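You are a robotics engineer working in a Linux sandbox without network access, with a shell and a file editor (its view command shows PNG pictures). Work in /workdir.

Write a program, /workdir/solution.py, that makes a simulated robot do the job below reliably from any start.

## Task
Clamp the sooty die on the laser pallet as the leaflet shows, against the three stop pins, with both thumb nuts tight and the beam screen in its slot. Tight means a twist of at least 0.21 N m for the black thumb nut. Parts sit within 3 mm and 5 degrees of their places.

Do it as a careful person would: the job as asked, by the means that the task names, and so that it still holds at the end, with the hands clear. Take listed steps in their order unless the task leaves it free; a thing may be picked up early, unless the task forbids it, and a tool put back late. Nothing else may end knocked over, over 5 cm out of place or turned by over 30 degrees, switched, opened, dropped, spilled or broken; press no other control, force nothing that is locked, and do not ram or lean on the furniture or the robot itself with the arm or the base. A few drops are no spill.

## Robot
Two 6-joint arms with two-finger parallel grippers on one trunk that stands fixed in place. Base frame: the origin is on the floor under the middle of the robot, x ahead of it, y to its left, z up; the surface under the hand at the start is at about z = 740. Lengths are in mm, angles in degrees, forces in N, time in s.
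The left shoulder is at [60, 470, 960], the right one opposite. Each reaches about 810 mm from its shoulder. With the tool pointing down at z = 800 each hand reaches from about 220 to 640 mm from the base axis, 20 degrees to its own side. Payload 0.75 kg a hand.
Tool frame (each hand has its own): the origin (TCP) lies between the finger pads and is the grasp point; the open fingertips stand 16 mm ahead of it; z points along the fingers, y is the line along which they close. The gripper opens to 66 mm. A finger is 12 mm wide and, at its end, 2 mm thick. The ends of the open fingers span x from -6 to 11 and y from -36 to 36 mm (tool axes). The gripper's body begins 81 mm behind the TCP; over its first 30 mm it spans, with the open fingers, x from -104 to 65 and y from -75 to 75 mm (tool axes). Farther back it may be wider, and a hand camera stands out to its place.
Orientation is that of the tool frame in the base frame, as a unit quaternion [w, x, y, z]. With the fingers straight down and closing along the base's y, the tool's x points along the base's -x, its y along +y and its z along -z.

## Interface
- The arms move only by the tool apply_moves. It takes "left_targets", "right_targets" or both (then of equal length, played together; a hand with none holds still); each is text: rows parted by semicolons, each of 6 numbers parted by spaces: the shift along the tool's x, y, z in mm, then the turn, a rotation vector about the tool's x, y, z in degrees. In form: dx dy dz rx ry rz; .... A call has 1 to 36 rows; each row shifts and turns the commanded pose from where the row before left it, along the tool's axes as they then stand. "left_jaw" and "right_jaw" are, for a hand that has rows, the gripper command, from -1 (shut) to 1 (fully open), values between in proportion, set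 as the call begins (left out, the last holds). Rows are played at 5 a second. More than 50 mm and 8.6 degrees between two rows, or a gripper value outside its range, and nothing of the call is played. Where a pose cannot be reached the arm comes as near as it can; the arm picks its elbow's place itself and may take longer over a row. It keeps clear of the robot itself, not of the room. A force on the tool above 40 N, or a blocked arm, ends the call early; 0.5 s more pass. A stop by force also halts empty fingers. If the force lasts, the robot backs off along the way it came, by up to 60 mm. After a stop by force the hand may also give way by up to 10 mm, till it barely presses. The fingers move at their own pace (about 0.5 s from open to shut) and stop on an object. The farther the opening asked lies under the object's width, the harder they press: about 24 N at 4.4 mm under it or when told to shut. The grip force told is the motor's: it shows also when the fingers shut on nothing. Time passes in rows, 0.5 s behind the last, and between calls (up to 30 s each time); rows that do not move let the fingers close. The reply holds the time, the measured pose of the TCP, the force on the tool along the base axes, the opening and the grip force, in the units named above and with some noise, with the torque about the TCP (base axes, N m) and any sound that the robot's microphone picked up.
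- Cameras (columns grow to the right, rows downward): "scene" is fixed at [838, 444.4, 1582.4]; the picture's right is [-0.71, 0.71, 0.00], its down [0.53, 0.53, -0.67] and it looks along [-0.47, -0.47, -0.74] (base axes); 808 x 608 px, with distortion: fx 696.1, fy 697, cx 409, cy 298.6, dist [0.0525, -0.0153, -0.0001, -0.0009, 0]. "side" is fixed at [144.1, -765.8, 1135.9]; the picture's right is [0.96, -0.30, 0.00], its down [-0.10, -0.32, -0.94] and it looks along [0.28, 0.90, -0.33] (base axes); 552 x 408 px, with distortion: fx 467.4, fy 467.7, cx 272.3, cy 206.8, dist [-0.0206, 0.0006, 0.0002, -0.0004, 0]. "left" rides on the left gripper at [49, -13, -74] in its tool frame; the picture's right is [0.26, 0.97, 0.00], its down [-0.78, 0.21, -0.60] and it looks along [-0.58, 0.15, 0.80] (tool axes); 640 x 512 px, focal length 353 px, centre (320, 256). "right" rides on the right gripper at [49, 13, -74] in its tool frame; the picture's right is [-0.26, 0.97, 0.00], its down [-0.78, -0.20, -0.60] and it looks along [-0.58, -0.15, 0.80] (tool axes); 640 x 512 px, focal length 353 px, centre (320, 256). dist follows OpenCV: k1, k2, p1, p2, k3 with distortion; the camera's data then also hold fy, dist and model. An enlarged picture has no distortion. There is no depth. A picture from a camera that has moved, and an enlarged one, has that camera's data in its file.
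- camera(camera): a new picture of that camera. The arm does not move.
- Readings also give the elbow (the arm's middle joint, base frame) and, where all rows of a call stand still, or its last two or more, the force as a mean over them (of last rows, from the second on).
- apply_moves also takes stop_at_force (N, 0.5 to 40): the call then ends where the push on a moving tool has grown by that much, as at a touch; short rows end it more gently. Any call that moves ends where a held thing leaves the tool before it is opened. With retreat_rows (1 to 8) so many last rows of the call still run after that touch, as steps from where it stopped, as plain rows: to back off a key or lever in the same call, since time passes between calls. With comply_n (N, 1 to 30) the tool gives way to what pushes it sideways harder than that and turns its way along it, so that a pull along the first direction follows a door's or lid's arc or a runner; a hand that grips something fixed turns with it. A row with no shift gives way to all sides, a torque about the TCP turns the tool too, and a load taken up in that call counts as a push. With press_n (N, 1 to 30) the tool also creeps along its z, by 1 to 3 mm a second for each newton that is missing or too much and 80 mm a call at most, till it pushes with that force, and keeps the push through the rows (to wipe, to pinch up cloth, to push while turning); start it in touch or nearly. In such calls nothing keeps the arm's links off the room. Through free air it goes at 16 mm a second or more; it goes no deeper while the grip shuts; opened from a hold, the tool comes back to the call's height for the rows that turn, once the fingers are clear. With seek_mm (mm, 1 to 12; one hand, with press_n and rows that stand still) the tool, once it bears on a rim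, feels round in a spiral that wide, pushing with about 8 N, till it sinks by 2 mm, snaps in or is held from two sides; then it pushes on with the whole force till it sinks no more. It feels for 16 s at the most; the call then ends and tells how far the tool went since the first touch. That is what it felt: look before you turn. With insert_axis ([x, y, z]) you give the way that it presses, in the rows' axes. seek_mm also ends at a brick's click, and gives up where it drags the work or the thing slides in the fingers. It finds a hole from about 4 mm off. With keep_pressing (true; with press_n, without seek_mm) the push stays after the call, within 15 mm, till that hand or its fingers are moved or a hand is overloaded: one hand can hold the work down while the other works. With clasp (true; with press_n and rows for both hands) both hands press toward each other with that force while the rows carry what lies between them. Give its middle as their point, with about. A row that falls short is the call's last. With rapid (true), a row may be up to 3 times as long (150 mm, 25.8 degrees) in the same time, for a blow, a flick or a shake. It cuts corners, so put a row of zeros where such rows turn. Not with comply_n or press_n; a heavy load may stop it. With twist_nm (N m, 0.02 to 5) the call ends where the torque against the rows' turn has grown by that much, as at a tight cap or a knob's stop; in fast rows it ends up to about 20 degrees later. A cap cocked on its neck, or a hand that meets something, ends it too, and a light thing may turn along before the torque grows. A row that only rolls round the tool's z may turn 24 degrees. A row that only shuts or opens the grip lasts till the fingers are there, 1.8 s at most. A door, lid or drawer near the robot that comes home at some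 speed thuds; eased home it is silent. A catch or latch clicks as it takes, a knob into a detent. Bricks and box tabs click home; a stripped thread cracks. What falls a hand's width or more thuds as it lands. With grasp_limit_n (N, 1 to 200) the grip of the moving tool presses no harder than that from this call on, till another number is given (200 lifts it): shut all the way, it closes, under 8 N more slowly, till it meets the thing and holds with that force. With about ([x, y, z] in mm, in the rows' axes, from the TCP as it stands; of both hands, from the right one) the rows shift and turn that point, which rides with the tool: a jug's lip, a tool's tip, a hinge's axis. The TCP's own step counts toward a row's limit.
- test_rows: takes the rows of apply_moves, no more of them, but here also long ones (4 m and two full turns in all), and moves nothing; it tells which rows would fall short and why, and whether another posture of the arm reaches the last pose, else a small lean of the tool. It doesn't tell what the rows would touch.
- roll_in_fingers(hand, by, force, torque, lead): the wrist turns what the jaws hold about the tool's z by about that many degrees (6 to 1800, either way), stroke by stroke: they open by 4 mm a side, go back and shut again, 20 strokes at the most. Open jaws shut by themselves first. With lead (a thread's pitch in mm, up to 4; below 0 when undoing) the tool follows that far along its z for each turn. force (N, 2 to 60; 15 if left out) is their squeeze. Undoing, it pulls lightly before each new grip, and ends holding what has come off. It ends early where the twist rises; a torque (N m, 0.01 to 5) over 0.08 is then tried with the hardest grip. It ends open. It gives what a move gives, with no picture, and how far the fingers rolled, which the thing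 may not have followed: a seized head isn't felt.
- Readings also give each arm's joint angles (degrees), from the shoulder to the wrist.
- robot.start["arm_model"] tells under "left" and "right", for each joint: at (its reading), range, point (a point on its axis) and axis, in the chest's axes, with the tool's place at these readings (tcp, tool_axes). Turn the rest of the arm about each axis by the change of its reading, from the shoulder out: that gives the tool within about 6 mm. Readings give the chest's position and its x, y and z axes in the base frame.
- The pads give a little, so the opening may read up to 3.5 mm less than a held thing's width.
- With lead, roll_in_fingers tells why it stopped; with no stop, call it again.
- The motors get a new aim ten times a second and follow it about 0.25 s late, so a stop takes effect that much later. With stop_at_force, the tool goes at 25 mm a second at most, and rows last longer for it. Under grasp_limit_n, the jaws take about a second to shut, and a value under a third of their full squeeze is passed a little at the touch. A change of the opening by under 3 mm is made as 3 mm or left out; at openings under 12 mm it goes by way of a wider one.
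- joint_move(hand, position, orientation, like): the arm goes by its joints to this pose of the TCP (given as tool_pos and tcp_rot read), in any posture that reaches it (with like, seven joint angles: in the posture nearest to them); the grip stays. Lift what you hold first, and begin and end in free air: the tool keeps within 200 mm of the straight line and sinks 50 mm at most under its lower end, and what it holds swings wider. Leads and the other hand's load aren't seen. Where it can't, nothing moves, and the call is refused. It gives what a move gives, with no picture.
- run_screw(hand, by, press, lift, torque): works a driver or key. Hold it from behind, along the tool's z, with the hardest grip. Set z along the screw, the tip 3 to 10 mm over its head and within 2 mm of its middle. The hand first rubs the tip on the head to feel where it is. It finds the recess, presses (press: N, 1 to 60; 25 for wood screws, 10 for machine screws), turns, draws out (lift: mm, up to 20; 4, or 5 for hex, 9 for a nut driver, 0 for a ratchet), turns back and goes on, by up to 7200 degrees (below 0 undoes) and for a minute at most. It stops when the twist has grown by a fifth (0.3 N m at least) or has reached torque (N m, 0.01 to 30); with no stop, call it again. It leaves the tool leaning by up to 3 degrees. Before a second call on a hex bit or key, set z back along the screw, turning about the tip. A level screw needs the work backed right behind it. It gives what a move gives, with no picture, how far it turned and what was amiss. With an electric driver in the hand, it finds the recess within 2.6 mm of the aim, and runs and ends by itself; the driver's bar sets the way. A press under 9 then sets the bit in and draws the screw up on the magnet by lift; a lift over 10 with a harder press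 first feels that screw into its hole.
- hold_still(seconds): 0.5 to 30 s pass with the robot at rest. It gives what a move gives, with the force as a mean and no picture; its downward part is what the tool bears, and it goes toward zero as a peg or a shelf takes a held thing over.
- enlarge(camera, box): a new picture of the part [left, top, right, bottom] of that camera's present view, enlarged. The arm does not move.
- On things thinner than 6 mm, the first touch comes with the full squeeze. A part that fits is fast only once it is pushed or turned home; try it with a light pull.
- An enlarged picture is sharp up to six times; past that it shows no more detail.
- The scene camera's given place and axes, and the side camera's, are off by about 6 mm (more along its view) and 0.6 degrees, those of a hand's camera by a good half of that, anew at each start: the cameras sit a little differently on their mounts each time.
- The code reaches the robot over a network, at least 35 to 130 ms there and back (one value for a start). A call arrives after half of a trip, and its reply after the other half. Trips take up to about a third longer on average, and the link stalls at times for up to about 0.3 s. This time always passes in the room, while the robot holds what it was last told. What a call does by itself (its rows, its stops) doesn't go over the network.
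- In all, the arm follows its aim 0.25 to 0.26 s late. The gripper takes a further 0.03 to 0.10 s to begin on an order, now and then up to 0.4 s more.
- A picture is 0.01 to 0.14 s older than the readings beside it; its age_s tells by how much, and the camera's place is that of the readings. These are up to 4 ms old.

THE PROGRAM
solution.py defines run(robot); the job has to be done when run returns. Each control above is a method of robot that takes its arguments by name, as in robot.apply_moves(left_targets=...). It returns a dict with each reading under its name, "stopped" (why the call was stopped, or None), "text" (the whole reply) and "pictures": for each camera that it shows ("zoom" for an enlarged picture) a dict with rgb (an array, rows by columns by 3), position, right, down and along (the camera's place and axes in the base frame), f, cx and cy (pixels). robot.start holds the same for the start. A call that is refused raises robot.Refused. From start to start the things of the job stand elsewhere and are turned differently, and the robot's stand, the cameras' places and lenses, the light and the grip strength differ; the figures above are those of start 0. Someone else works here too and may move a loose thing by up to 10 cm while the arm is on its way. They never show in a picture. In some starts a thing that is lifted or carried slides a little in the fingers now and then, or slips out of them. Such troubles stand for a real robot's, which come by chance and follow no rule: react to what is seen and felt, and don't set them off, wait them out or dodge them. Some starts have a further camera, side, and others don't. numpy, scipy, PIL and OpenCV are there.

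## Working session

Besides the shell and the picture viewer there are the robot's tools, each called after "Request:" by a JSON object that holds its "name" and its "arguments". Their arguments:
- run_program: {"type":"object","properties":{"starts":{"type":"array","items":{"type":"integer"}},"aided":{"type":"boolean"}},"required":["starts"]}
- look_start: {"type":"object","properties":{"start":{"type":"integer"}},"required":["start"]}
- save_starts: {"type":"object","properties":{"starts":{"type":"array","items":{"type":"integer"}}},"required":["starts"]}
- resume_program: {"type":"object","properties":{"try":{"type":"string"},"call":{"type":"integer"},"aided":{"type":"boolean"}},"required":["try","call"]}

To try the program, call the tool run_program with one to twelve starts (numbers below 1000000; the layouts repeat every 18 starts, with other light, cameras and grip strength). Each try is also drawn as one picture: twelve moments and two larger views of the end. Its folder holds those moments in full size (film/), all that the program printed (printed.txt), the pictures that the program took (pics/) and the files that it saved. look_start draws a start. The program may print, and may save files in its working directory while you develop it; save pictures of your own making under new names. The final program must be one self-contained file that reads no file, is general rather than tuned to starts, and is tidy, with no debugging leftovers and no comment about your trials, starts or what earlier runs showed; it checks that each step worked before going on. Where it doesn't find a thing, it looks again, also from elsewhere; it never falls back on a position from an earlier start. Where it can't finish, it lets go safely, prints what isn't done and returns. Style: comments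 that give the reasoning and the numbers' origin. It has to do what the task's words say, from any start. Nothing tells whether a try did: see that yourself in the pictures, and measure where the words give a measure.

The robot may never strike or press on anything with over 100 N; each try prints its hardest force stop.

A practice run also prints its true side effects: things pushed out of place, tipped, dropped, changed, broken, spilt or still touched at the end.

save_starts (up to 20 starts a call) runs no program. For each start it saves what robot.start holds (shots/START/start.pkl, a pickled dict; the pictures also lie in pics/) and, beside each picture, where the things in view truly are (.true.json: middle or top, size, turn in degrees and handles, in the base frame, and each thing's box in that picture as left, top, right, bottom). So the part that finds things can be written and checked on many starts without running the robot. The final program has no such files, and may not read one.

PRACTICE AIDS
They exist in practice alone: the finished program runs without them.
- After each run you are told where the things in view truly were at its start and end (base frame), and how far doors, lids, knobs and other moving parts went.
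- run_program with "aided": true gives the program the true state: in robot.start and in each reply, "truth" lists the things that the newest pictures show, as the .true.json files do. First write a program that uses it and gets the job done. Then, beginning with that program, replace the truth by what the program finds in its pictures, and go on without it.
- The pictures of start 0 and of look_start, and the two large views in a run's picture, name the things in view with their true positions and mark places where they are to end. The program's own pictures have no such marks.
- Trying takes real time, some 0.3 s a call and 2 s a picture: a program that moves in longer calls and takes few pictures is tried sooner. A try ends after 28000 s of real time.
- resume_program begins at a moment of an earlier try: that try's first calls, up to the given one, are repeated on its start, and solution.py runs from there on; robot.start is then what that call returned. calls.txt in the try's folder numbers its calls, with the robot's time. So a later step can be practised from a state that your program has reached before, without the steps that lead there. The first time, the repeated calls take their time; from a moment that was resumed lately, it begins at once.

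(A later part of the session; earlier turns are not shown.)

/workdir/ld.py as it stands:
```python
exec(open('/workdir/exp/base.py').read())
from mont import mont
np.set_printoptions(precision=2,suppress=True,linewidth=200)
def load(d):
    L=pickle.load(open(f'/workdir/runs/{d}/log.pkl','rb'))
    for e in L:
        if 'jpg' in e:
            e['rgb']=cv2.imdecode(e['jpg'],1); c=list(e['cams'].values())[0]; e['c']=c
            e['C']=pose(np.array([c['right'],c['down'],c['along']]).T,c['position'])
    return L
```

```bash
cd /workdir; cat src/60_plan.py
```

```text
# ---------------------------------------------------------------------------
# Planning: which hand takes which part how, and whether it has to be set down
# on the way, to be turned over or to reach the other hand.
# ---------------------------------------------------------------------------

PAD = 4.0           # the pads' middle, along the tool's x
PLAY = 8.0          # the least that the fingers open beyond a part's width
STEEPEST = 62       # degrees of lean; beyond that the gripper's body is lower than its fingertips
DETOUR = 5.0        # the cost of setting a part down and taking it again
MOST_WHIM = 3       # how much chance may add to a grasp's cost while the job goes on


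class Grasp:
    """The tool's pose in a part's frame, the width between the pads, and what speaks against it."""

    def __init__(self, tool, width, cost=0.0):
        self.tool, self.width, self.cost = tool, width, cost


def grasps(kind, width, places, depths, tilts, across=AS_FITTED, cost=0.0, pad=PAD):
    """Grasps that close along the y of across, with each place so deep along the tool's z."""
    found = []
    for place, depth, tilt in itertools.product(places, depths, tilts):
        tool = pose(across @ pointing_down(0, tilt), place) @ shift(-pad, 0, -depth)
        if GRIPPER.distance(apply(inv(tool), kind.skin)).min() > 8:
            # A deep hold near the part's middle is the surest.
            found.append(Grasp(tool, width, cost + (depth - depths[0]) / 6 + abs(place[0]) / kind.half[0]))
    return found


SLIGHT, ALL_ROUND = (-10, 0, 10, 20, 30, 40), range(-140, 141, 10)
OVER_THE_EDGE = (-130, -90, -50, -45, -40, 40, 45, 50, 90, 130)
GRASPS = {
    PIN: grasps(PIN, 16, [(0, 0, 8)], (10, 15), ALL_ROUND),
    POST: grasps(POST, 18, [(0, 0, 6)], (10, 14), ALL_ROUND),
    # A nut on its head has its rim at the ground: only the pads' lowest corners get at that.
    NUT: (grasps(NUT, NUT_WIDTH, [(0, 0, 2)], (12, 15), ALL_ROUND)
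          + grasps(NUT, NUT_WIDTH, [(0, 0, 1)], [15], (-140, -135, -130), cost=1, pad=6.5)),
    BAR: (grasps(BAR, 12, grid((-16, -8, 0, 8, 16), [0], [5]), (11, 14), SLIGHT)
          + grasps(BAR, 12, [(0, 0, 0)], [14], OVER_THE_EDGE, cost=1)
          + grasps(BAR, 44, [(0, 0, 0)], [18], OVER_THE_EDGE + (0,), rot_z(90), 1)
          + grasps(BAR, 21, [(0, 0, 0)], [14], SLIGHT, ON_SIDE, 1)),
    DIE: (grasps(DIE, 48, [(0, 0, 0)], (11, 13), SLIGHT)
          + grasps(DIE, 48, [(0, 0, 0)], [12], OVER_THE_EDGE, cost=2)
          + grasps(DIE, 18, [(0, 0, 0)], [12], OVER_THE_EDGE + (0,), ON_SIDE, 2)),
    STRAP: [grasp for way in (AS_FITTED, rot_z(180)) for grasp in
            grasps(STRAP, 24, grid((-10, 0, 10, 20), [0]), (12, 15), SLIGHT, way)
            + grasps(STRAP, 24, [(0, 0, 0)], [15], OVER_THE_EDGE, way, 2)
            + grasps(STRAP, 12, [(0, 0, 0)], [12], OVER_THE_EDGE + (0,), way @ ON_SIDE, 2)],
    SCREEN: grasps(SCREEN, 6, grid(range(-45, 46, 15), [0], [22]), [8], range(-10, 61, 10)),
}


def room_costs(heights, tools, width):
    """What it costs that fingers and gripper come close to something at each of these tool poses."""
    fingers = np.vstack([finger_points(width + PLAY), finger_points(width)[FINGER_TIPS]])
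    gaps = heights.gaps(apply(tools.astype(np.float32), fingers.astype(np.float32)), (0, 1, 3, 5))
    body = heights.gaps(apply(tools.astype(np.float32), GRIPPER_SKIN.astype(np.float32)), (5, 9, 20))
    # A settled tool is within a millimetre or so of its place, a moving one within three.
    costs = np.clip(3 - gaps[0], 0, 3) / 2 + (gaps[1:] < 0.5).T @ (8, 2, 0.5) + (body[1:] < 8).T @ (8, 2)
    return np.where((gaps[0] < 0.5) | (body[0] < 4), np.inf, costs)


def reach_costs(hand, heights, kind, T, choices):
    """For each grasp: its least cost on a part at T, and which of the poses alike to T gives that."""
    alike = T @ kind.turns
    tools = alike[None] @ np.array([grasp.tool for grasp in choices])[:, None]
    lean = np.arccos(np.clip(-tools[..., 2, 2], -1, 1)) / DEG
    # Fingers that close along a slope would push the part into the ground.
    sloping = np.abs(tools[..., 2, 1]) > np.abs(tools[..., 2, 1]).min(1, keepdims=True) + 0.1
    costs = np.where((lean > STEEPEST) | sloping, np.inf, (lean / 30) ** 2)
    for rise, weight in ((0, 1.0), (60, 0.5)):
        open_ = np.isfinite(costs)
        if open_.any():
            costs[open_] += weight * strain(hand.joints_for(shift(z=rise) @ tools[open_]))
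    widths = np.array([grasp.width for grasp in choices])[:, None]
    for width in np.unique(widths):
        open_ = np.isfinite(costs) & (widths == width)
        if open_.any():
            costs[open_] += room_costs(heights, tools[open_], width)
    return costs.min(1), alike[costs.argmin(1)]


def overloads(hand, kind, poses, choices):
    """By how many N m the part at each of these poses is too much for the shoulder to raise."""
    q = hand.joints_for(poses @ np.array([grasp.tool for grasp in choices]))
    return np.maximum(hand.moment(q, WEIGHTS.get(kind, 0)) - hand.LIFTS, 0)


def strands(hand, kind, start, end):
    """Whether a shoulder that can't raise the part at the tool pose start would hang too low on the way to end."""
    wished = np.linspace(hand.joints_for(shift(z=60) @ start), hand.joints_for(shift(z=60) @ end), 16)
    borne = hand.borne(wished, hand.joints_for(start), WEIGHTS.get(kind, 0))
    sag = max((hand.forward(a) - hand.forward(b))[2, 3] for a, b in zip(wished, borne))
    return sag > 15 or borne[-1][1] > max(wished[-1], hand.joints_for(end), key=lambda q: q[1])[1] + 2


def blindness(hand, choices):
    """A camera that looks along a part's axis sees neither how it leans nor its foot."""
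    eyes = np.array([apply(grasp.tool, hand.mount[:3, 3]) for grasp in choices])
    return 6.0 * (norm(eyes[:, :2]) < np.tan(18 * DEG) * np.abs(eyes[:, 2]))


def resting_places(heights, kind):
    """Ways to set such a part down on free spots, the spots 70 mm apart or more."""
    places = np.vstack([grid((-100, -112, -124), range(-180, 301, 10), [BOARD_TOP]),
                        grid((-40, -15, 10), range(-290, 291, 10), [BOARD_TOP])])
    if kind is DIE:
        # Where the nuts leave it no room on the board, it fits on the table's strip in front of that.
        places = np.vstack([places, grid([TABLE_FRONT + 24], range(-150, 151, 10), [TABLE_TOP])])
    found = []
    for R in (R for rest in kind.rests if rest is not LEANING for R in kind.headings(rest, 30)):
        T = kind.levelled(pose(R, (0, 0, kind.foot(R))))
        skin, level = apply(T, kind.skin), places[:, 2]
        near, wide = (heights.level(places[:, None] + skin, margin).max(1) > level + 1 for margin in (9, 20))
        base = places[:, None] + skin * 0.6
        overhung = (heights.level(base).min(1) < level - 1) | (base[..., 0].min(1) < TABLE_FRONT + 8)
        spots = []
        # The roomy spots first, and of those the ones that both hands reach.
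        for k in np.argsort(100 * wide + norm(places - (-150, 0, 0))):
            if not (near[k] or overhung[k]) and all(norm(places[k] - spot) > 70 for spot in spots):
                spots.append(places[k])
        found += [shift(*spot) @ T for spot in spots]
    return found


def tippiness(kind, T):
    """Its height at T against its least width."""
    return kind.foot(T[:3, :3]) / kind.half[np.abs(T[2, :3]) < 0.5].min()


def meeting_place(site):
    """Where one hand passes the screen to the other: upright between the shoulders, over all else."""
    return site.base() @ pose(rot_z(90), (390, 0, 900))


class Move:
    """A hand takes a part at start and brings it to end, which is a pose alike to the seat's."""

    def __init__(self, cost, hand, part, grasp, start, end, seat):
        self.cost, self.hand, self.part, self.grasp = cost, hand, part, grasp
        self.start, self.end, self.seat = start, end, seat


def plan(site, part, seat, detours, whim):
    """The first move on the part's cheapest way to the seat, or with no seat to any free spot.

    whim shakes the costs, so that a try that went wrong is not simply repeated.
    """
    kind, holder = part.kind, part.holder
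    choices = GRASPS[kind] + ([Grasp(inv(holder.hold), holder.width)] if holder else [])
    own = np.array([grasp.cost for grasp in choices])
    meeting = meeting_place(site)
    offered = holder and kind is SCREEN and norm(part.place[:3, 3] - meeting[:3, 3]) < 30
    maps = [site.heights(hand, part, alone=not offered or hand is holder) for hand in site.hands]
    stops = [seat.pose if seat else part.place]
    if detours and kind is SCREEN and whim <= MOST_WHIM:
        # The screen stands badly by itself: it changes hands in the air, or goes back in its rails.
        stops.append(meeting if seat else SCREEN_RAILS)
    elif detours:
        stops += [T for T in resting_places(maps[0], kind) if seat or norm(T[:3, 3] - stops[0][:3, 3]) > 70]
    takes, leaves = [], []
    for hand, heights in zip(site.hands, maps):
        cost, poses = reach_costs(hand, heights, kind, kind.levelled(part.place), choices)
        cost += 4 * overloads(hand, kind, poses, choices)
        if holder:
            cost[:-1] += 0 if offered and hand is not holder else np.inf
            cost[-1] = 0 if hand is holder else np.inf
        takes.append((cost + own + whim * site.chance.random(len(own)), poses))
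        leaves.append([reach_costs(hand, heights, kind, T, choices) for T in stops])
        leaves[-1][0][0][:] += blindness(hand, choices) + 2 * hand.mishaps if seat else np.inf
        if stops[-1] is meeting:
            # There each hand keeps to its own side of the screen's middle.
            cost, poses = leaves[-1][-1]
            points = apply(inv(meeting) @ poses @ np.array([grasp.tool for grasp in choices]), hand.cloud(False))
            cost[((hand.sign * points[..., 0]).max(1) > -20) | bool(offered)] = np.inf

    # Indexed by hand, stop and grasp. Each round allows one more stop on the way.
    # A load that the shoulder can't raise it can still lower, only less nimbly.
    heavy = np.array([[overloads(hand, kind, poses, choices) for _, poses in at]
                      for hand, at in zip(site.hands, leaves)])
    costs = np.array([[cost for cost, _ in at] for at in leaves]) + heavy + heavy ** 2
    tolls = np.array([0] + [DETOUR + (kind is not SCREEN) * tippiness(kind, T) for T in stops[1:]])
    onward = np.where(tolls > 0, np.inf, 0) if seat else tolls
    for _ in range(3 if seat else 0):
        finish = (costs + onward[:, None]).min(1, keepdims=True)
        onward[1:] = ((costs + 3 * heavy + own + finish).min((0, 2)) + tolls)[1:]
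    total = np.array([cost for cost, _ in takes])[:, None] + costs + onward[:, None]
    for k in np.argsort(total, axis=None)[:np.isfinite(total).sum()]:
        h, s, g = np.unravel_index(k, total.shape)
        hand, grasp, start, end = site.hands[h], choices[g], takes[h][1][g], leaves[h][s][1][g]
        if not strands(hand, kind, start @ grasp.tool, end @ grasp.tool):
            rails = 16 * (stops[s] is SCREEN_RAILS)
            goal = seat if s == 0 else None if stops[s] is meeting else Seat(kind, stops[s], rails)
            return Move(total[h, s, g], hand, part, grasp, start, end, goal)
    return None


def in_the_way(part, seat):
    """Whether a loose part lies in this seat or over it."""
    column = Heights([(seat.kind.shape, seat.pose)])
    return not part.holder and column.level(apply(part.pose, part.kind.skin), 3).max() > TABLE_TOP


def next_move(site, seat, whim):
    """The next move towards filling this seat, with whichever part comes cheapest, or None."""
    loose = [part for part in site.parts if not part.seat]
    first = ([part for part in loose if part.holder]
             or [part for part in loose if norm(part.pose[:2, 3]) < 180 and in_the_way(part, seat)])
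    if first and first[0].kind is not seat.kind:
        return plan(site, first[0], None, True, whim)
    if first and first[0].holder and (whim > 1 or first[0].holder.dangling) and seat.kind is not SCREEN:
        # This hold is poor, or has failed more than once: set the part down and take it anew.
        move = plan(site, first[0], None, True, whim)
        if move:
            return move
    parts = first[:1] or [part for part in loose if part.kind is seat.kind]
    for detours in (False, True):
        moves = [plan(site, part, seat, detours, whim) for part in parts]
        best = min(filter(None, moves), key=lambda move: move.cost, default=None)
        if best and (detours or best.cost < DETOUR + 1.5):
            return best
    # No grasp has room: move the nearest neighbour away.
    spots = np.array([seat.pose[:3, 3]] + [part.place[:3, 3] for part in parts])
    apart = lambda part: norm(spots - part.place[:3, 3]).min()
    near = sorted((part for part in loose if part not in parts and apart(part) < 110), key=apart)
    held = [part for part in parts if part.holder]
    return next(filter(None, (plan(site, part, None, True, whim) for part in held or near)), None)
```

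```bash
cd /workdir; cat src/70_work.py
```

```text
# ---------------------------------------------------------------------------
# Handling parts. Each step is measured in the hand's own pictures, against the
# part or the pallet, so that the arm's model has to be right only over centimetres.
# ---------------------------------------------------------------------------

PINCH = np.array([PAD, 0, 12])      # amid the pads, in the tool's frame
# Where to aim, in turn, if a part catches on a rim: the holes take it from about 1 mm off.
NUDGES = [(0, 0), (0, 0), (0.7, 0.7), (-0.7, -0.7), (1.2, -1.2), (-1.2, 1.2)]
# A nut's twist as it reads, in N m. Running free, that is under 0.1, mostly the wrist's friction.
# Tight is the task's 0.21, that friction, and the reading's noise; the pads slip from about 0.4 on.
FREE, SNUG, TIGHT = 0.15, 0.22, 0.40
TURN_STEP = 7.5     # degrees in a row; the robot allows 8.6
FEELING_STEP = 3.0  # degrees; once the nut bears on its strap, they add 0.02 N m
FLATS = 45          # degrees from flat to flat of its rim; on the corners between, the pads hold half as much
ON_FLATS = 27.0     # the opening reads about 26.2 on the flats and 28 on the corners


def between_pads(hold):
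    """A plate's pose in the tool's frame, with its middle plane put midway between the pads."""
    across = hold[:3, 1]
    return pose(shortest_turn(across, across * (0, 1, 0)) @ hold[:3, :3], hold[:3, 3] * (1, 0, 1))


class Worker(Hand):
    def measure(self, part, doubts, pivot=None):
        """Fit a part to an enlarged picture of where it is thought to be. Gives fit and picture.

        A rounded edge shows as two lines, so one picture tells a part's distance only to a few
        millimetres. Of the doubts, the narrowest first, a wider one has to fit clearly better,
        and not by sinking the part into board or table.
        """
        zoom = self.look(part.place[:3, 3], 2 * norm(part.kind.half) + 18)
        best = Fit(part.place)
        for doubt in doubts:
            fit = locate([zoom], part.kind.shape, part.place, doubt, self.hiding(part), pivot)
            note("fit", part.kind.name, fit.share, fit.count, step_between(part.place, fit.pose), fit.pose[:3, 3])
            corners = apply(fit.pose, part.kind.corners)
            sunk = corners[:, 2].min() < min(ground(corners).min(), BOARD_TOP) - 3
            if not best.good or fit.merit > 1.25 * best.merit and not sunk:
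                best = fit
        note("measure", part.kind.name, best.share, best.count, step_between(part.place, best.pose), best.pose[:3, 3])
        snap(part.kind.name, zoom, [(part.kind.shape, best.pose)], self.hiding(part))
        return best, zoom

    def hiding(self, part=None):
        return self.site.covers(self, part) + [(FIXTURE, np.eye(4))]

    def over(self, T):
        """A pose over T at which the hand can open wide, higher than a post that was moved there."""
        heights, points = self.site.heights(self), apply(T, self.cloud())
        rise = max(45, 38 - points[:, 2].min())
        while heights.gap(points + rise * UP, 9) < 6 and rise < 150:
            rise += 5
        return shift(z=rise) @ T

    def roomy_opening(self, T, part, width):
        """The widest of some openings at which the fingers have room at T."""
        heights = self.site.heights(self, part)
        for opening in np.minimum(width + np.array([20, 14]), FULL_OPENING):
            wide, narrow = (heights.gap(apply(T, finger_points(o)), 3) for o in (opening, width + PLAY))
            if wide > min(narrow, 3) - 0.3:
                return opening
        return width + PLAY

    def holding(self, width):
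        """The pads give, so the opening reads up to 3.5 mm less than the width between them."""
        return max(width - 5, 2.5) < self.opening < width + 2

    def find_again(self, part, expected, view=None):
        """The part's pose as this hand sees it, alike to the expected one. With a wide view, it
        may also turn out to lie the other way round."""
        kind, far = part.kind, 3 if view else 1.5
        doubts = [(far, far, 0.6, 0.8, 0.8, far + 1), (3, 3, 3, 4, 4, 5)]
        fit, zoom = self.measure(part, doubts, shift(*part.place[:3, 3]))
        if view and not part.holder:
            other = confirm(view, zoom, kind, [part.pose], self.hiding(part))
            fit = other if other.good and (other.merit > 1.15 * fit.merit or not fit.good) else fit
        if not fit.good:
            if not part.holder:
                self.site.lose(part)
            raise Trouble(f"the {kind.name} is not where it was")
        T = kind.nearest_alike(kind.levelled(fit.pose), expected)
        if not part.holder:
            part.seen_at(fit.pose)
            if any(np.greater(kind.difference(expected, T), (4, 7))):
                raise Trouble(f"the {kind.name} lies otherwise than thought")
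        return T

    def pick(self, part, grasp, expected):
        self.travel(self.over(expected @ grasp.tool), FULL_OPENING)
        self.reset_aim()
        seen = self.find_again(part, expected, self.take_view())
        T = seen @ grasp.tool
        opening = self.roomy_opening(T, part, grasp.width)
        self.glide(shift(z=32) @ T, 15, opening=opening)
        self.settle(shift(z=32) @ T, PINCH, 1.5, 3, 1.5, 3)
        self.glide(T, 7)
        # Someone may have moved it meanwhile; and from here it is seen against the fingers.
        seen = self.find_again(part, seen)
        self.settle(seen @ grasp.tool, PINCH, 1.0, 1.2, 1.5, 4)
        self.grip(0)
        note("shut", self.opening, self.force)
        if not self.holding(grasp.width):
            self.grip(opening)
            raise Trouble(f"the fingers did not get the {part.kind.name}")
        if part.holder:
            part.holder.let_go()
        self.part, self.hold, self.width, part.holder = part, inv(self.tool) @ seen, grasp.width, self
        self.load, self.dangling = WEIGHTS.get(part.kind, 0.0), False
        # Slowly out of a ring, the rails or a hole.
        self.glide(shift(z=24) @ self.tool, 6, rest=False, learn=False)

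    def watch(self, part):
        """Measure a long part from the side: from over its end neither its height nor its pitch shows."""
        if self.watching is not part:
            middle = part.place[:3, 3]
            off = wrap(heading(part.place[:3, 1]) - self.outward(middle), 180)
            swing = off - np.clip(off, -20, 20) + self.site.chance.uniform(-8, 8)
            self.look_from(middle * (1, 1, 0.5), 230, 35, facing=self.outward(middle) + swing)
            self.watching = part
        self.take_view(PALLET)
        # Pocket, slot or pads fix where it is across its length.
        pivot = pose(part.place[:3, :3], apply(part.holder.tool, PINCH)) if part.holder else None
        return self.measure(part, [(2, 0.1, 2.5, 0.7, 4, 0.7), (8, 0.2, 8, 1, 16, 1)], pivot)[0]

    def check_hold(self):
        """See how the part sits in the fingers: it can slide along the pads and swing between them."""
        part = self.part
        if not self.holding(self.width):
            raise Trouble(f"the {part.kind.name} has slipped in the fingers")
        doubts = [(0.5, 1.5, 0.5, 2, 0.8, 2), (2.5, 1.5, 2.5, 2, 5, 2), (6, 1.5, 8, 3, 20, 3)]
        if part.kind is SCREEN:
            # This hand's camera sees the screen edge on, so it tells only what the other can't.
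            self.hold = between_pads(self.hold)
            watched, doubts = self.site.other(self).watch(part), [(0.1, 1, 0.1, 1, 0.1, 1.5)]
            if not watched.good:
                return False
            self.hold = between_pads(inv(self.tool) @ watched.pose)
        fit, _ = self.measure(part, doubts, self.tool @ shift(*PINCH))
        if fit.good:
            self.hold = inv(self.tool) @ fit.pose
        return fit.good or part.kind is SCREEN

    def hover(self, seat, S):
        """The tool's pose with the part well over its place S, and over that place's neighbours."""
        gap = self.site.heights(self, self.part).gap(apply(S, self.part.kind.skin), 5)
        return shift(z=max(seat.entry + 18, 6 - gap)) @ S @ inv(self.hold)

    def lower(self, seat, S):
        """Lower the part to S step by step. Tells if it got there."""
        T = S @ inv(self.hold)
        if seat.kind is SCREEN:
            # The nearer to the pads it is touched, the less it swings in them.
            seat = min(seat, seat.mirrored(), key=lambda option: norm(option.lead - T[:3, 3]))
        lead = apply(inv(T), seat.lead)
        first, *steps = (motion @ T for motion in seat.way_in())
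        if seat.rock.any():
            # The raised end comes down wide of the pin beside it.
            self.glide(shift(*-2.5 * seat.aside, 7) @ first, 8, rest=False, learn=False)
        self.glide(first, 8)
        self.settle(first, lead, 0.6 if seat.entry else 1.5, 1.5, 0.7, 5)
        for step in steps:
            self.follow([self.joints_for(step)], rest=False, learn=False)
            height, wished = (apply(E, lead)[2] - seat.lead[2] for E in (self.tool, step))
            note("down", wished, apply(self.tool, lead) - seat.lead, self.force)
            # In free air the arm trails by 3 mm at most; 5.5 mm press with about 3 N.
            if height - wished > 5.6 or wished < -2 and height < 1:
                break
        # The lowest rim that a part can catch on is that of a pocket, 5 mm up.
        return height < 2.8 or not seat.entry

    def let_go(self):
        """Open, and go straight up."""
        part = self.part
        opening = self.roomy_opening(self.tool, part, self.width)
        part.pose, part.holder, self.part, self.load = part.place, None, None, 0.0
        self.follow([self.q], learn=False)
        self.grip(opening)
        T = self.tool
        self.glide(shift(z=24) @ T, 6, rest=False, learn=False)
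        self.glide(self.over(T), 12)

    def put_in(self, seat, S):
        """Bring the held part down into the seat, at S or a pose alike. Gives that pose."""
        part, kind = self.part, self.part.kind
        self.travel(self.hover(seat, S))
        for nudge in NUDGES:
            self.take_view(PALLET if seat in SEATS else FIXTURE)
            if not self.check_hold() and seat.entry:
                raise Trouble(f"the {kind.name} is not seen in the fingers")
            meant = self.true_pose(self.joints_for(self.hover(seat, S))) @ self.hold
            if seat.entry and kind.difference(meant, part.place)[1] > 5:
                # It has swung in the fingers: the hand has to stand otherwise, if there is room for that.
                grasp = Grasp(inv(self.hold), self.width)
                cost, poses = reach_costs(self, self.site.heights(self, part), kind, seat.pose, [grasp])
                if np.isinf(cost[0]):
                    raise Trouble(f"the {kind.name} has slid in the fingers")
                S = poses[0]
                self.travel(self.hover(seat, S))
                self.take_view(PALLET)
            S = kind.nearest_alike(S, part.place)
            if self.lower(seat, shift(*nudge) @ S):
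                return S
            self.glide(shift(z=seat.entry + 6) @ self.tool, 6, rest=False, learn=False)
            self.glide(self.hover(seat, S), 8)
        raise Trouble(f"{seat} does not go in")

    def set_down(self, seat, S):
        part, kind, site = self.part, self.part.kind, self.site
        S = self.put_in(seat, S)
        self.let_go()
        part.pose = S
        self.grip(FULL_OPENING)
        if seat.rock.any():
            fit = (site.other(self) if kind is SCREEN else self).watch(part)
        else:
            self.take_view(PALLET if seat in SEATS else FIXTURE)
            fit, _ = self.measure(part, [(1.5, 1.5, 0.6, 1.5, 1.5, 2), (3, 3, 4, 5, 5, 5)], shift(*S[:3, 3]))
        if not fit.good:
            site.lose(part)
            raise Trouble(f"the {kind.name} is not where it was set down")
        site.record(part, fit.pose)
        note("PLACED", kind.name, part.seat, step_between(seat.pose, kind.nearest_alike(fit.pose, seat.pose)))
        # The pallet is not fastened, and creeps by fractions of a millimetre when it is worked on.
        site.doubt_pallet(0.3, 0.1)

    def carry_out(self, move):
        note("MOVE", self.side, move.part.kind.name, move.cost, move.seat, move.start[:3, 3], self.joints_for(move.start @ move.grasp.tool), self.joints_for(move.end @ move.grasp.tool))
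        other = self.site.other(self)
        if not other.part:
            other.park()
        if not self.part:
            self.pick(move.part, move.grasp, move.start)
        other.park()
        if move.seat:
            self.set_down(move.seat, move.end)
        else:
            self.travel(move.end @ inv(self.hold))
            self.take_view()
            if not self.check_hold():
                raise Trouble(f"the {move.part.kind.name} is not seen in the fingers")
            self.settle(move.end @ inv(self.hold), PINCH, 1.5, 2, 1.5, 3)
            other.park()

    def feel_hold(self):
        """Shut the fingers anew: their opening tells what has become of the part."""
        part = self.part
        self.grip(0)
        if self.opening < 2.5:
            self.site.lose(part)
            part.holder, self.part, self.load = None, None, 0.0
        elif not self.holding(self.width):
            # It has slid till the fingertips caught a thinner end of it, such as a post's 7 mm of peg.
            top = apply(part.place, part.kind.corners)[:, 2].max()
            tips = apply(self.tool, finger_points(self.opening))[:, 2].min()
            self.hold = inv(self.tool) @ shift(z=tips + 7 - top) @ part.place
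            self.width, self.dangling = self.opening + 1, True

    def recover(self):
        """After a trouble: learn what the hand holds, and get a known command."""
        if self.part:
            self.feel_hold()
        if self.squeezing and not self.part:
            # The fingers may be shut on something that must stay where it is.
            self.grip(min(self.opening + PLAY, FULL_OPENING))
        self.parked = self.parked and self.aim_known
        if not (self.part and self.aim_known):
            self.park()
        if not self.part:
            self.grip(FULL_OPENING)

    def sweep(self, nut):
        """The longest turn that this hand can give a nut in one stroke, as tool poses round its middle."""
        heights, best = self.site.heights(self, nut, alone=True), []
        home = shift(*nut.pose[:2, 3], NUT_HOME)
        for lean in (0, 10, 20, 30, 40):
            # Clockwise from above; the tips reach just under the rim's middle.
            tools = np.array([pose(pointing_down(self.outward(home[:3, 3]) + a, lean), (0, 0, lean / 12 - 0.5))
                              @ shift(-PAD, 0, -16) for a in np.arange(120, -121, -TURN_STEP)])
            free = (strain(self.joints_for(home @ tools)) < 1.2) & (room_costs(heights, home @ tools, 36) < 2.5)
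            for is_free, run in itertools.groupby(range(len(tools)), key=lambda k: free[k]):
                run = tools[list(run)]
                if is_free and len(run) > len(best) + 1:
                    best = run
        return best

    @property
    def twist(self):
        """The torque against turning a nut down, by the wrist's last joint, which has the least friction."""
        return self.forward(self.q)[:3, 2] @ self.reply[self.side + "_torque"] / self.tool[2, 2]

    def turn_nut(self, at, angle, span, wanted, twists):
        """Turn the gripped nut on from angle, as far as span; at gives the tool's pose for an angle.

        Gives the angle reached, and whether the twist is as wanted. twists collects the readings.
        """
        openings = [self.opening]
        while angle < span - 2:
            # The robot's own stop on torque would come too late, so the twist is read every 15 degrees.
            # Short steps follow once it rises, or the pads begin to shift over the rim's corners.
            running = max(twists[-5:]) < FREE and np.ptp(openings[-5:]) < 0.4
            steps = (TURN_STEP, 2 * TURN_STEP) if running else (FEELING_STEP,)
            angles = sorted({min(angle + step, span) for step in steps})
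            self.follow([self.joints_for(at(a)) for a in angles], rest=False, learn=False)
            angle = angles[-1]
            twists.append(self.twist)
            openings.append(self.opening)
            note("turn", angle, self.twist, self.opening, apply(self.tool, PINCH) - apply(at(angle), PINCH), self.force)
            # Pads that are forced apart from the flats can give no more.
            slipping = min(openings) < ON_FLATS and self.opening > min(openings) + 0.5
            if np.mean(twists[-2:]) > wanted or slipping and max(twists[-4:]) > wanted - 0.1:
                return angle, True
            if not self.holding(NUT_WIDTH) or norm(apply(self.tool, PINCH) - apply(at(angle), PINCH)) > 3.5:
                break
        return angle, False

    def stroke(self, nut, sweep, start, wanted, twists):
        """Grip the nut start degrees into the sweep, turn it, let go and come back to its next flats.

        Gives the angle of those, and whether the twist is as wanted.
        """
        fit, _ = self.measure(nut, [(1, 1, 2.5, 1.5, 1.5, 1)])
        if not fit.good or norm(fit.pose[:2, 3] - nut.pose[:2, 3]) > 1.5:
            self.take_view(PALLET)
            fit, _ = self.measure(nut, [(1, 1, 2.5, 1.5, 1.5, 1)])
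        if not fit.good:
            raise Trouble("the thumb nut is not seen on its stud")
        middle, span = fit.pose[:3, 3], (len(sweep) - 1) * TURN_STEP

        def at(angle):
            return pose(rot_z(-angle), middle - (angle - start) / 360 * THREAD_PITCH * UP) @ sweep[0]

        self.glide(at(start), 8)
        self.settle(at(start), PINCH, 1.2, 1.2, 1.5, 3)
        self.grip(0)
        if not self.holding(NUT_WIDTH):
            raise Trouble("the fingers did not get the thumb nut")
        end, reached = self.turn_nut(at, start, span, wanted, twists)
        note("stroke", start, end, reached, middle[2])
        nut.pose = shift(*nut.seat.pose[:2, 3], max(middle[2] - (end - start) / 360 * THREAD_PITCH, NUT_HOME))
        # A grip that sat on the corners is moved on each time, till it finds the flats.
        again = (end + FLATS / 4 * (self.opening > ON_FLATS)) % FLATS if span > FLATS + 10 else 0
        self.grip(44)
        self.reset_aim()
        way_back = np.linspace(end, again, int(abs(end - again) / TURN_STEP) + 2)[1:]
        self.follow([self.joints_for(at(a)) for a in way_back])
        return again, reached

    def screw_down(self, nut, sweep, wanted):
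        """Run the nut down till it takes the wanted twist. Tells if it got there."""
        self.site.other(self).park()
        self.travel(self.over(shift(*nut.pose[:3, 3]) @ sweep[0]), FULL_OPENING)
        self.take_view(PALLET)
        self.grip(44)
        start, twists = 0, [FREE]
        # The thread takes 6.4 turns; a hand that slips on the rim needs more.
        for _ in range(int(10 * 360 / max((len(sweep) - 1) * TURN_STEP - FLATS, 30)) + 4):
            start, reached = self.stroke(nut, sweep, start, wanted, twists)
            turns_left = (nut.pose[2, 3] - NUT_HOME) / THREAD_PITCH
            # A picture gives the height to 2 mm; a twist farther up than that is not from the strap.
            if reached and turns_left < 2.5 or wanted == SNUG and turns_left < 1:
                return True
        return False
```

```bash
cd /workdir; cat src/80_job.py
```

```text
# ---------------------------------------------------------------------------
# The job.
# ---------------------------------------------------------------------------

SMALL, LARGE = (PIN, BAR, POST, NUT), (STRAP, SCREEN, DIE)
# The kit board keeps the small parts to the pallet's left and the large ones to its right.
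USUAL_SPOTS = [((-130, 50), (NUT,)), ((-90, 190), SMALL), ((-50, 330), SMALL), ((60, 330), SMALL),
               ((60, 200), SMALL), ((-140, 330), SMALL), ((-160, -20), (NUT,)), ((-165, 140), (NUT,)),
               ((-100, -130), LARGE), ((-10, -250), LARGE), ((-100, -250), LARGE)]
EVERYWHERE = [(x, y) for y in range(420, -381, -115) for x in (-160, -40, 80)]


class Job:
    def __init__(self, robot):
        self.site = Site()
        self.hands = self.site.hands = [Worker(robot, side, self.site) for side in ("left", "right")]
        self.tight = set()

    def get_ready(self):
        left, right = self.hands
        for hand in self.hands:
            # The hands start high over the table, so they can go straight apart.
            hand.follow(list(np.linspace(hand.q, hand.parking, 12)[1:]), learn=False)
            hand.reset_aim()
            hand.parked = True
        views = left.get_ready()
        left.park()
        right.base = left.stand()
        views += right.get_ready()
        # Each hand's first and last view look out over the pallet.
        T = find_leaflet([view for k, view in enumerate(views) if k % 4 in (0, 3) and view.calibrated])
        note("leaflet", None if T is None else step_between(np.eye(4), T))
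        if T is not None:
            self.site.leaflet = [(LEAFLET, T)]

    def onlooker(self, point):
        """The empty hand that is nearest to the point, with the other one out of its way."""
        free = [hand for hand in self.hands if not hand.part]
        hand = min(free, key=lambda hand: norm(point - apply(hand.stand(), hand.shoulder)))
        self.site.other(hand).park()
        return hand

    def look_for(self, spot, kinds, thorough, roll):
        """Look at a spot of the table, and note the missing parts seen there."""
        site, point = self.site, np.r_[spot[:2], -15.0]
        if not any(map(site.lacks, kinds)):
            return
        hand = self.onlooker(point)
        hand.look_from(point, 270, 15, roll)
        view = hand.take_view()
        hand.balance(view)
        note("LOOK", hand.side, spot, [k.name for k in kinds if site.lacks(k)])
        snap("wide", view, site.loose())
        for kind in filter(site.lacks, kinds):
            # The pallet's holes and reflections look like parts, which lie there only after a drop.
            known = site.loose() + site.leaflet + ([] if thorough else [(PALLET, np.eye(4))])
            guesses = suggest(view.without(known), kind, point, 170)[:5]
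            seats = [(1, [seat.pose]) for seat in site.empty_seats() if thorough and seat.kind is kind]
            for score, poses in seats + guesses:
                middle = poses[0][:3, 3]
                if score < (0.3 if thorough else 0.42) or site.taken(middle) or not in_full_view(view, kind, poses[0]):
                    continue
                zoom = hand.look(middle, 2 * norm(kind.half) + 26)
                fit = (locate([zoom], kind.shape, poses[0], (2, 2, 4, 4, 4, 4), hand.hiding()) if score == 1
                       else confirm(view, zoom, kind, poses, hand.hiding()))
                note("candidate", kind.name, score, fit.share, fit.count, fit.pose[:3, 3], fit.pose[:3, 2])
                if fit.share > 0.3: snap("cand", zoom, [(kind.shape, fit.pose)], hand.hiding())
                # An empty pocket has a bar's edges, but not its colour.
                real = fit.good and fit.count > 100 and filled(view, coloured(view, kind), kind, fit.pose) > 0.25
                if real and not site.taken(fit.pose[:3, 3]):
                    site.record(Part(kind), fit.pose)
                if not site.lacks(kind):
                    break

    def find_missing(self, needed, roll):
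        """Search till all parts are found: where they were, where they belong, then everywhere."""
        site, kinds = self.site, SMALL + LARGE
        if not (site.clues or site.lacks(needed)):
            return
        # A thing that someone moves goes up to 100 mm.
        ring = [np.zeros(3)] + [rot_z(a) @ (85, 0, 0) for a in range(0, 360, 60)]
        looks = [(clue + step, kinds, True, roll) for step in ring for clue in site.clues]
        looks += [(spot, usual, turn > 0, roll + turn) for turn in (0, 50) for spot, usual in USUAL_SPOTS]
        looks += [(spot, kinds, True, roll + turn) for turn in (0, -50) for spot in EVERYWHERE]
        for look in looks:
            try:
                self.look_for(*look)
            except Trouble as trouble:
                self.recover(trouble)
        site.clues = []
        if site.lacks(needed):
            raise Hopeless(f"a {needed.name} is nowhere to be found")

    def recover(self, trouble):
        print("Trouble:", trouble)
        note("TROUBLE", trouble)
        self.site.doubt_pallet(1.5, 1)
        # One hand may be able to get away only after the other.
        for hand in self.hands * 2:
            try:
                hand.recover()
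            except Trouble as more:
                print("Trouble:", more)

    def fill(self, seat):
        site, troubles, dead_ends = self.site, 0, 0
        for hand in self.hands:
            hand.mishaps = 0
        for _ in range(18):
            try:
                self.find_missing(seat.kind, -25 * dead_ends)
                if seat not in site.empty_seats():
                    return
                move = next_move(site, seat, min(troubles, MOST_WHIM))
                if move:
                    move.hand.carry_out(move)
                    continue
                dead_ends += 1
                if dead_ends > 3:
                    raise Hopeless(f"no hand can bring {seat}")
                # What was taken for a part may be something else, or lie otherwise: search anew, from elsewhere.
                site.parts = [part for part in site.parts if part.seat or part.holder]
            except Trouble as trouble:
                troubles += 1
                for hand in self.hands:
                    hand.mishaps += hand.part is not None
                self.recover(trouble)
        raise Hopeless(f"{seat} keeps going wrong")

    def screw_down(self, nut, wanted):
        self.tight.discard(nut)
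        for _ in range(5):
            try:
                hand, sweep = max(((hand, hand.sweep(nut)) for hand in self.hands), key=lambda pair: len(pair[1]))
                note("SWEEP", hand.side, len(sweep), nut.pose[:3, 3], wanted)
                done = len(sweep) > 4 and hand.screw_down(nut, sweep, wanted)
                # The twist may have dragged the pallet along.
                self.site.doubt_pallet(1, 0.5)
                if done:
                    self.tight |= {nut} if wanted == TIGHT else set()
                    return
            except Trouble as trouble:
                self.recover(trouble)
        raise Hopeless("a thumb nut does not get tight")

    def inspect(self):
        """Look over the clamped work: later steps may have moved what earlier ones had seated."""
        hand = self.onlooker(30 * UP)
        hand.look_from(30 * UP, 230, 25)
        hand.take_view(PALLET)
        for part in self.site.parts:
            if part.kind in (PIN, DIE, POST, STRAP):
                fit, _ = hand.measure(part, [(1.5, 1.5, 0.6, 1.5, 1.5, 2)], shift(*part.pose[:3, 3]))
                note("INSPECT", part.kind.name, fit.good, part.kind.difference(part.seat.pose, fit.pose))
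                if fit.good and any(np.greater(part.kind.difference(part.seat.pose, fit.pose), (3, 5))):
                    part.seat = None

    def work(self):
        self.get_ready()
        for seat in SEATS[:-1]:
            checkpoint(self)
            self.fill(seat)
        # A toe presses the die outside its bar, so one strap tightened alone would tip it;
        # and tightening one nut may ease the other.
        first, second = (part for part in self.site.parts if part.kind is NUT)
        for nut, wanted in ((first, SNUG), (second, TIGHT), (first, TIGHT), (second, TIGHT)):
            checkpoint(self)
            self.screw_down(nut, wanted)
        checkpoint(self)
        self.fill(SEATS[-1])
        for _ in range(3):
            try:
                return self.inspect()
            except Trouble as trouble:
                self.recover(trouble)
        raise Hopeless("the clamped work could not be looked over")

    def leave(self):
        """Set down what a hand still holds, in the end wherever there is room, and take both hands away."""
        for whim, hand in itertools.product(range(1, MOST_WHIM + 3), self.hands):
            try:
                move = plan(self.site, hand.part, None, True, whim) if hand.part else None
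                if move:
                    move.hand.carry_out(move)
                hand.park()
            except Trouble as trouble:
                self.recover(trouble)

    def report(self):
        undone = [f"{seat} is not in place" for seat in self.site.empty_seats()]
        undone += ["a thumb nut is not tight"] * (2 - len(self.tight))
        print("Not done: " + "; ".join(undone) if undone else "Done: all parts seen in place, both nuts tight.")


def run(robot):
    job = Job(Counting(robot))
    try:
        job.work()
    except (Hopeless, Trouble) as reason:
        print("Giving up:", reason)
        note("GIVE UP", reason)
    job.leave()
    job.report()
```

```bash
cd /workdir; ls runs | tail -30; grep -n -E "candidate stop|LOOK|TROUBLE|MOVE.*pin" runs/021_start56/notes.txt | head -40; echo; grep -n -E "candidate rest|LOOK|TROUBLE|MOVE.*bar|measure rest|fit rest" runs/021_start82/notes.txt | head -60; cat dv.py
```

```text
019_start42
019_start43
019_start44
019_start45
019_start46
019_start48
020_start42
020_start47
020_start49
020_start50
020_start51
020_start52
020_start53
020_start55
020_start56
020_start57
020_start59
020_start64
021_start54
021_start56
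021_start58
021_start60
021_start61
021_start62
021_start63
021_start65
021_start66
021_start71
021_start74
021_start82
16:  171   20 LOOK left (-130, 50) ['thumb nut']
27:  225   27 LOOK left (-90, 190) ['stop pin', 'rest bar', 'heel post', 'thumb nut']
29:  231   28 candidate stop pin 0.42 0.95 286 [ 57.57 152.94  -1.36] [0. 0. 1.]
38:  273   34 LOOK left (-50, 330) ['stop pin', 'rest bar', 'heel post']
40:  281   35 candidate stop pin 0.57 0.95 333 [ 29.27 365.13 -13.3 ] [0. 0. 1.]
42:  296   38 candidate stop pin 0.57 0.57 189 [ 80.47 269.3   -2.02] [ 0.01 -0.   -1.  ]
47:  330   42 LOOK left (60, 330) ['rest bar']
50:  336   43 LOOK left (60, 200) ['rest bar']
53:  345   44 LOOK left (-140, 330) ['rest bar']
58:  358   45 LOOK right (-100, -130) ['strap clamp', 'beam screen', 'die']
65:  387   50 LOOK right (-10, -250) ['strap clamp', 'beam screen']
70:  399   52 LOOK right (-100, -250) ['strap clamp']
74:  405   54 MOVE left stop pin 1.19 the stop pin at (32, 24) on the pallet [ 29.27 365.13 -13.  ] [ 20.43  30.98 106.51 -24.91  30.33  64.77] [45.05 59.04 46.09  3.34 55.53 -3.19]
109:  469   61 MOVE left stop pin 3.93 the stop pin at (32, -24) on the pallet [ 57.57 152.94  -1.  ] [ 24.78  56.54  55.59  34.    68.59 -95.16] [ 51.48  63.08  40.95 -12.85  49.38  30.91]
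150:  555   68 MOVE left stop pin 16.78 the stop pin at (-100, 140) on the pallet [ 80.47 269.3   -2.02] [ 40.33  60.55  60.04 -48.36  78.78 122.4 ] [ 63.81  44.08  91.45 -46.99  60.01 -52.16]
156:  566   70 TROUBLE the stop pin is not where it was
158:  580   70 LOOK left [ 80.47 269.3    0.  ] ['stop pin']
160:  583   71 candidate stop pin 0.68 0.95 276 [ 81.23 269.09 -13.06] [-0.  0.  1.]
162:  583   71 MOVE left stop pin 0.55 the stop pin at (0, 50) on the pallet [ 81.23 269.09 -13.  ] [19.88 57.22 52.25  9.96 77.52 50.03] [ 43.19  57.3   48.12   9.58  67.97 133.09]

16:  186   20 LOOK left (-130, 50) ['thumb nut']
21:  209   22 LOOK left (-90, 190) ['stop pin', 'rest bar', 'heel post', 'thumb nut']
23:  231   26 candidate rest bar 0.66 0.83 167 [-80.5 315.2 -19.4] [ 0.02 -0.05  1.  ]
30:  260   31 LOOK left (-50, 330) ['stop pin', 'rest bar', 'heel post']
37:  290   35 candidate rest bar 0.72 0.79 169 [ -7.73 296.19 -10.77] [0.06 0.02 1.  ]
42:  324   39 LOOK left (60, 330) ['stop pin']
47:  334   41 LOOK left (60, 200) ['stop pin']
52:  352   42 LOOK right (-100, -130) ['strap clamp', 'beam screen', 'die']
59:  381   48 LOOK right (-10, -250) ['strap clamp', 'beam screen']
64:  393   50 LOOK right (-100, -250) ['strap clamp']
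169:  615   69 TROUBLE the stop pin is not where it was
171:  631   70 LOOK left [107.7  177.15   0.  ] ['stop pin']
249:  776   82 MOVE left rest bar 1.63 the rest bar at (0, 24) on the pallet [-80.5 315.2 -19.4] [  -0.1    23.59  122.97   29.01   39.08 -112.53] [ 47.19  41.67  81.64 -20.75  46.3   59.27]
251:  787   82 fit rest bar 0.76 158 [ 7.57 -4.77  2.13  1.02 -0.38 -1.74] [-84.95 307.35 -17.6 ]
252:  787   83 fit rest bar 0.79 163 [ 8.51 -4.73  3.79  2.34 -5.21 -2.17] [-84.85 306.33 -15.99]
253:  787   83 measure rest bar 0.76 158 [ 7.57 -4.77  2.13  1.02 -0.38 -1.74] [-84.95 307.35 -17.6 ]
255:  787   83 TROUBLE the rest bar lies otherwise than thought
256:  797   83 MOVE left rest bar 1.98 the rest bar at (0, 24) on the pallet [ -7.73 296.19  -9.24] [ 20.96  40.01  88.12 -15.31  68.28 129.99] [ 47.18  41.62  81.73 -20.76  46.24  59.25]
258:  807   84 fit rest bar 0.76 164 [-0.02  0.34 -0.2  -2.57  0.46  0.32] [ -8.07 296.09  -9.41]
259:  807   84 fit rest bar 0.89 193 [ 0.07  0.19 -0.34 -3.74  0.43  0.39] [ -7.95 296.21  -9.56]
260:  807   84 measure rest bar 0.89 193 [ 0.07  0.19 -0.34 -3.74  0.43  0.39] [ -7.95 296.21  -9.56]
263:  812   85 fit rest bar 0.92 199 [-0.36  0.09  0.03  0.06  0.1  -0.06] [ -7.96 295.84  -9.59]
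264:  813   85 fit rest bar 0.90 196 [-0.33  0.09  0.17  0.03  0.65 -0.07] [ -7.96 295.87  -9.45]
265:  813   85 measure rest bar 0.92 199 [-0.36  0.09  0.03  0.06  0.1  -0.06] [ -7.96 295.84  -9.59]
271:  826   86 fit rest bar 0.89 114 [0.22 0.49 0.21 1.52 0.22 0.08] [ 0.52 25.12 42.8 ]
272:  826   86 fit rest bar 0.89 114 [0.2  0.49 0.22 1.54 0.24 0.08] [ 0.51 25.11 42.81]
273:  827   86 fit rest bar 0.89 115 [0.2  0.49 0.22 1.53 0.23 0.07] [ 0.5  25.11 42.81]
274:  827   86 measure rest bar 0.89 114 [0.22 0.49 0.21 1.52 0.22 0.08] [ 0.52 25.12 42.8 ]
289:  865   88 fit rest bar 0.81 154 [-0.08 -0.01 -0.49  0.69  1.11 -0.89] [-0.08 23.99  5.01]
290:  866   88 fit rest bar 0.81 153 [-0.08 -0.01 -0.5   0.74  1.14 -0.91] [-0.08 23.99  5.  ]
291:  866   88 measure rest bar 0.81 154 [-0.08 -0.01 -0.49  0.69  1.11 -0.89] [-0.08 23.99  5.01]
295:  866   88 MOVE left rest bar 0.72 the rest bar at (0, -24) on the pallet [-84.95 307.35 -17.6 ] [  7.99  21.73 123.54  18.16  36.11 -97.68] [46.73 54.81 53.2  -7.8  66.74 48.21]
297:  873   89 fit rest bar 0.70 133 [-1.4   0.13  0.36  0.04 -0.03 -0.13] [-84.83 308.76 -17.24]
298:  874   89 fit rest bar 0.76 158 [ 0.12 -0.33 -0.26 -2.48 -4.96 -0.48] [-85.28 307.23 -17.85]
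299:  874   89 measure rest bar 0.76 158 [ 0.12 -0.33 -0.26 -2.48 -4.96 -0.48] [-85.28 307.23 -17.85]
304:  883   90 fit rest bar 0.53 122 [ 3.34  0.6   0.88  0.36 -0.3  -0.22] [-84.64 303.98 -16.71]
305:  883   90 fit rest bar 0.71 170 [-0.34 -0.03  4.97 -0.09  3.36  0.03] [-85.09 308.   -12.93]
306:  883   90 measure rest bar 0.71 170 [-0.34 -0.03  4.97 -0.09  3.36  0.03] [-85.09 308.   -12.93]
308:  883   90 TROUBLE the rest bar lies otherwise than thought
309:  892   90 MOVE left rest bar 1.10 the rest bar at (0, -24) on the pallet [-85.09 308.   -12.93] [ 18.28  24.39 117.83  -9.93  44.89 -65.67] [  47.28   54.12   55.42   -8.32   65.57 -130.82]
311:  901   91 fit rest bar 0.97 136 [-2.78 -1.34  0.22  0.6   0.6   0.43] [-86.41 310.79 -12.73]
312:  901   92 fit rest bar 0.80 135 [-1.81 -1.91 -4.15 -7.82 -2.09 -0.11] [-87.17 309.7  -17.04]
313:  901   92 measure rest bar 0.97 136 [-2.78 -1.34  0.22  0.6   0.6   0.43] [-86.41 310.79 -12.73]
316:  907   92 fit rest bar 0.79 164 [ 0.13  0.75  0.23  0.15 -0.65  0.03] [-85.65 310.66 -12.5 ]
317:  907   93 fit rest bar 0.80 142 [ 1.16  1.24 -1.72 -2.58 -5.47 -0.91] [-85.16 309.64 -14.45]
318:  907   93 measure rest bar 0.79 164 [ 0.13  0.75  0.23  0.15 -0.65  0.03] [-85.65 310.66 -12.5 ]
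323:  919   93 fit rest bar 0.62 98 [-0.35  1.37 -0.02 -2.42  2.05  0.01] [  0.07 -24.58  44.13]
324:  919   94 fit rest bar 0.87 105 [ 1.08  1.37 -0.77 -2.62 -4.67 -1.17] [ -1.35 -24.58  43.38]
325:  920   94 fit rest bar 0.87 106 [ 1.13  1.37 -0.85 -2.67 -4.91 -1.24] [ -1.4  -24.59  43.3 ]
326:  920   94 measure rest bar 0.87 105 [ 1.08  1.37 -0.77 -2.62 -4.67 -1.17] [ -1.35 -24.58  43.38]
338:  954   96 fit rest bar 0.66 131 [ 0.67  0.04  0.12 -1.97  0.1   0.5 ] [ -0.67 -24.04   5.62]
339:  955   96 fit rest bar 0.76 149 [ 0.5   0.17 -0.07 -2.7  -0.4  -0.39] [ -0.5  -24.17   5.43]
340:  955   96 measure rest bar 0.76 149 [ 0.5   0.17 -0.07 -2.7  -0.4  -0.39] [ -0.5  -24.17   5.43]
exec(open('/workdir/ld.py').read())
import glob,os
_rowf=row
for f in sorted(glob.glob('/workdir/src/*.py')): exec(open(f).read())
from scipy.spatial import cKDTree
exec(open('/workdir/dv2.py').read())
```

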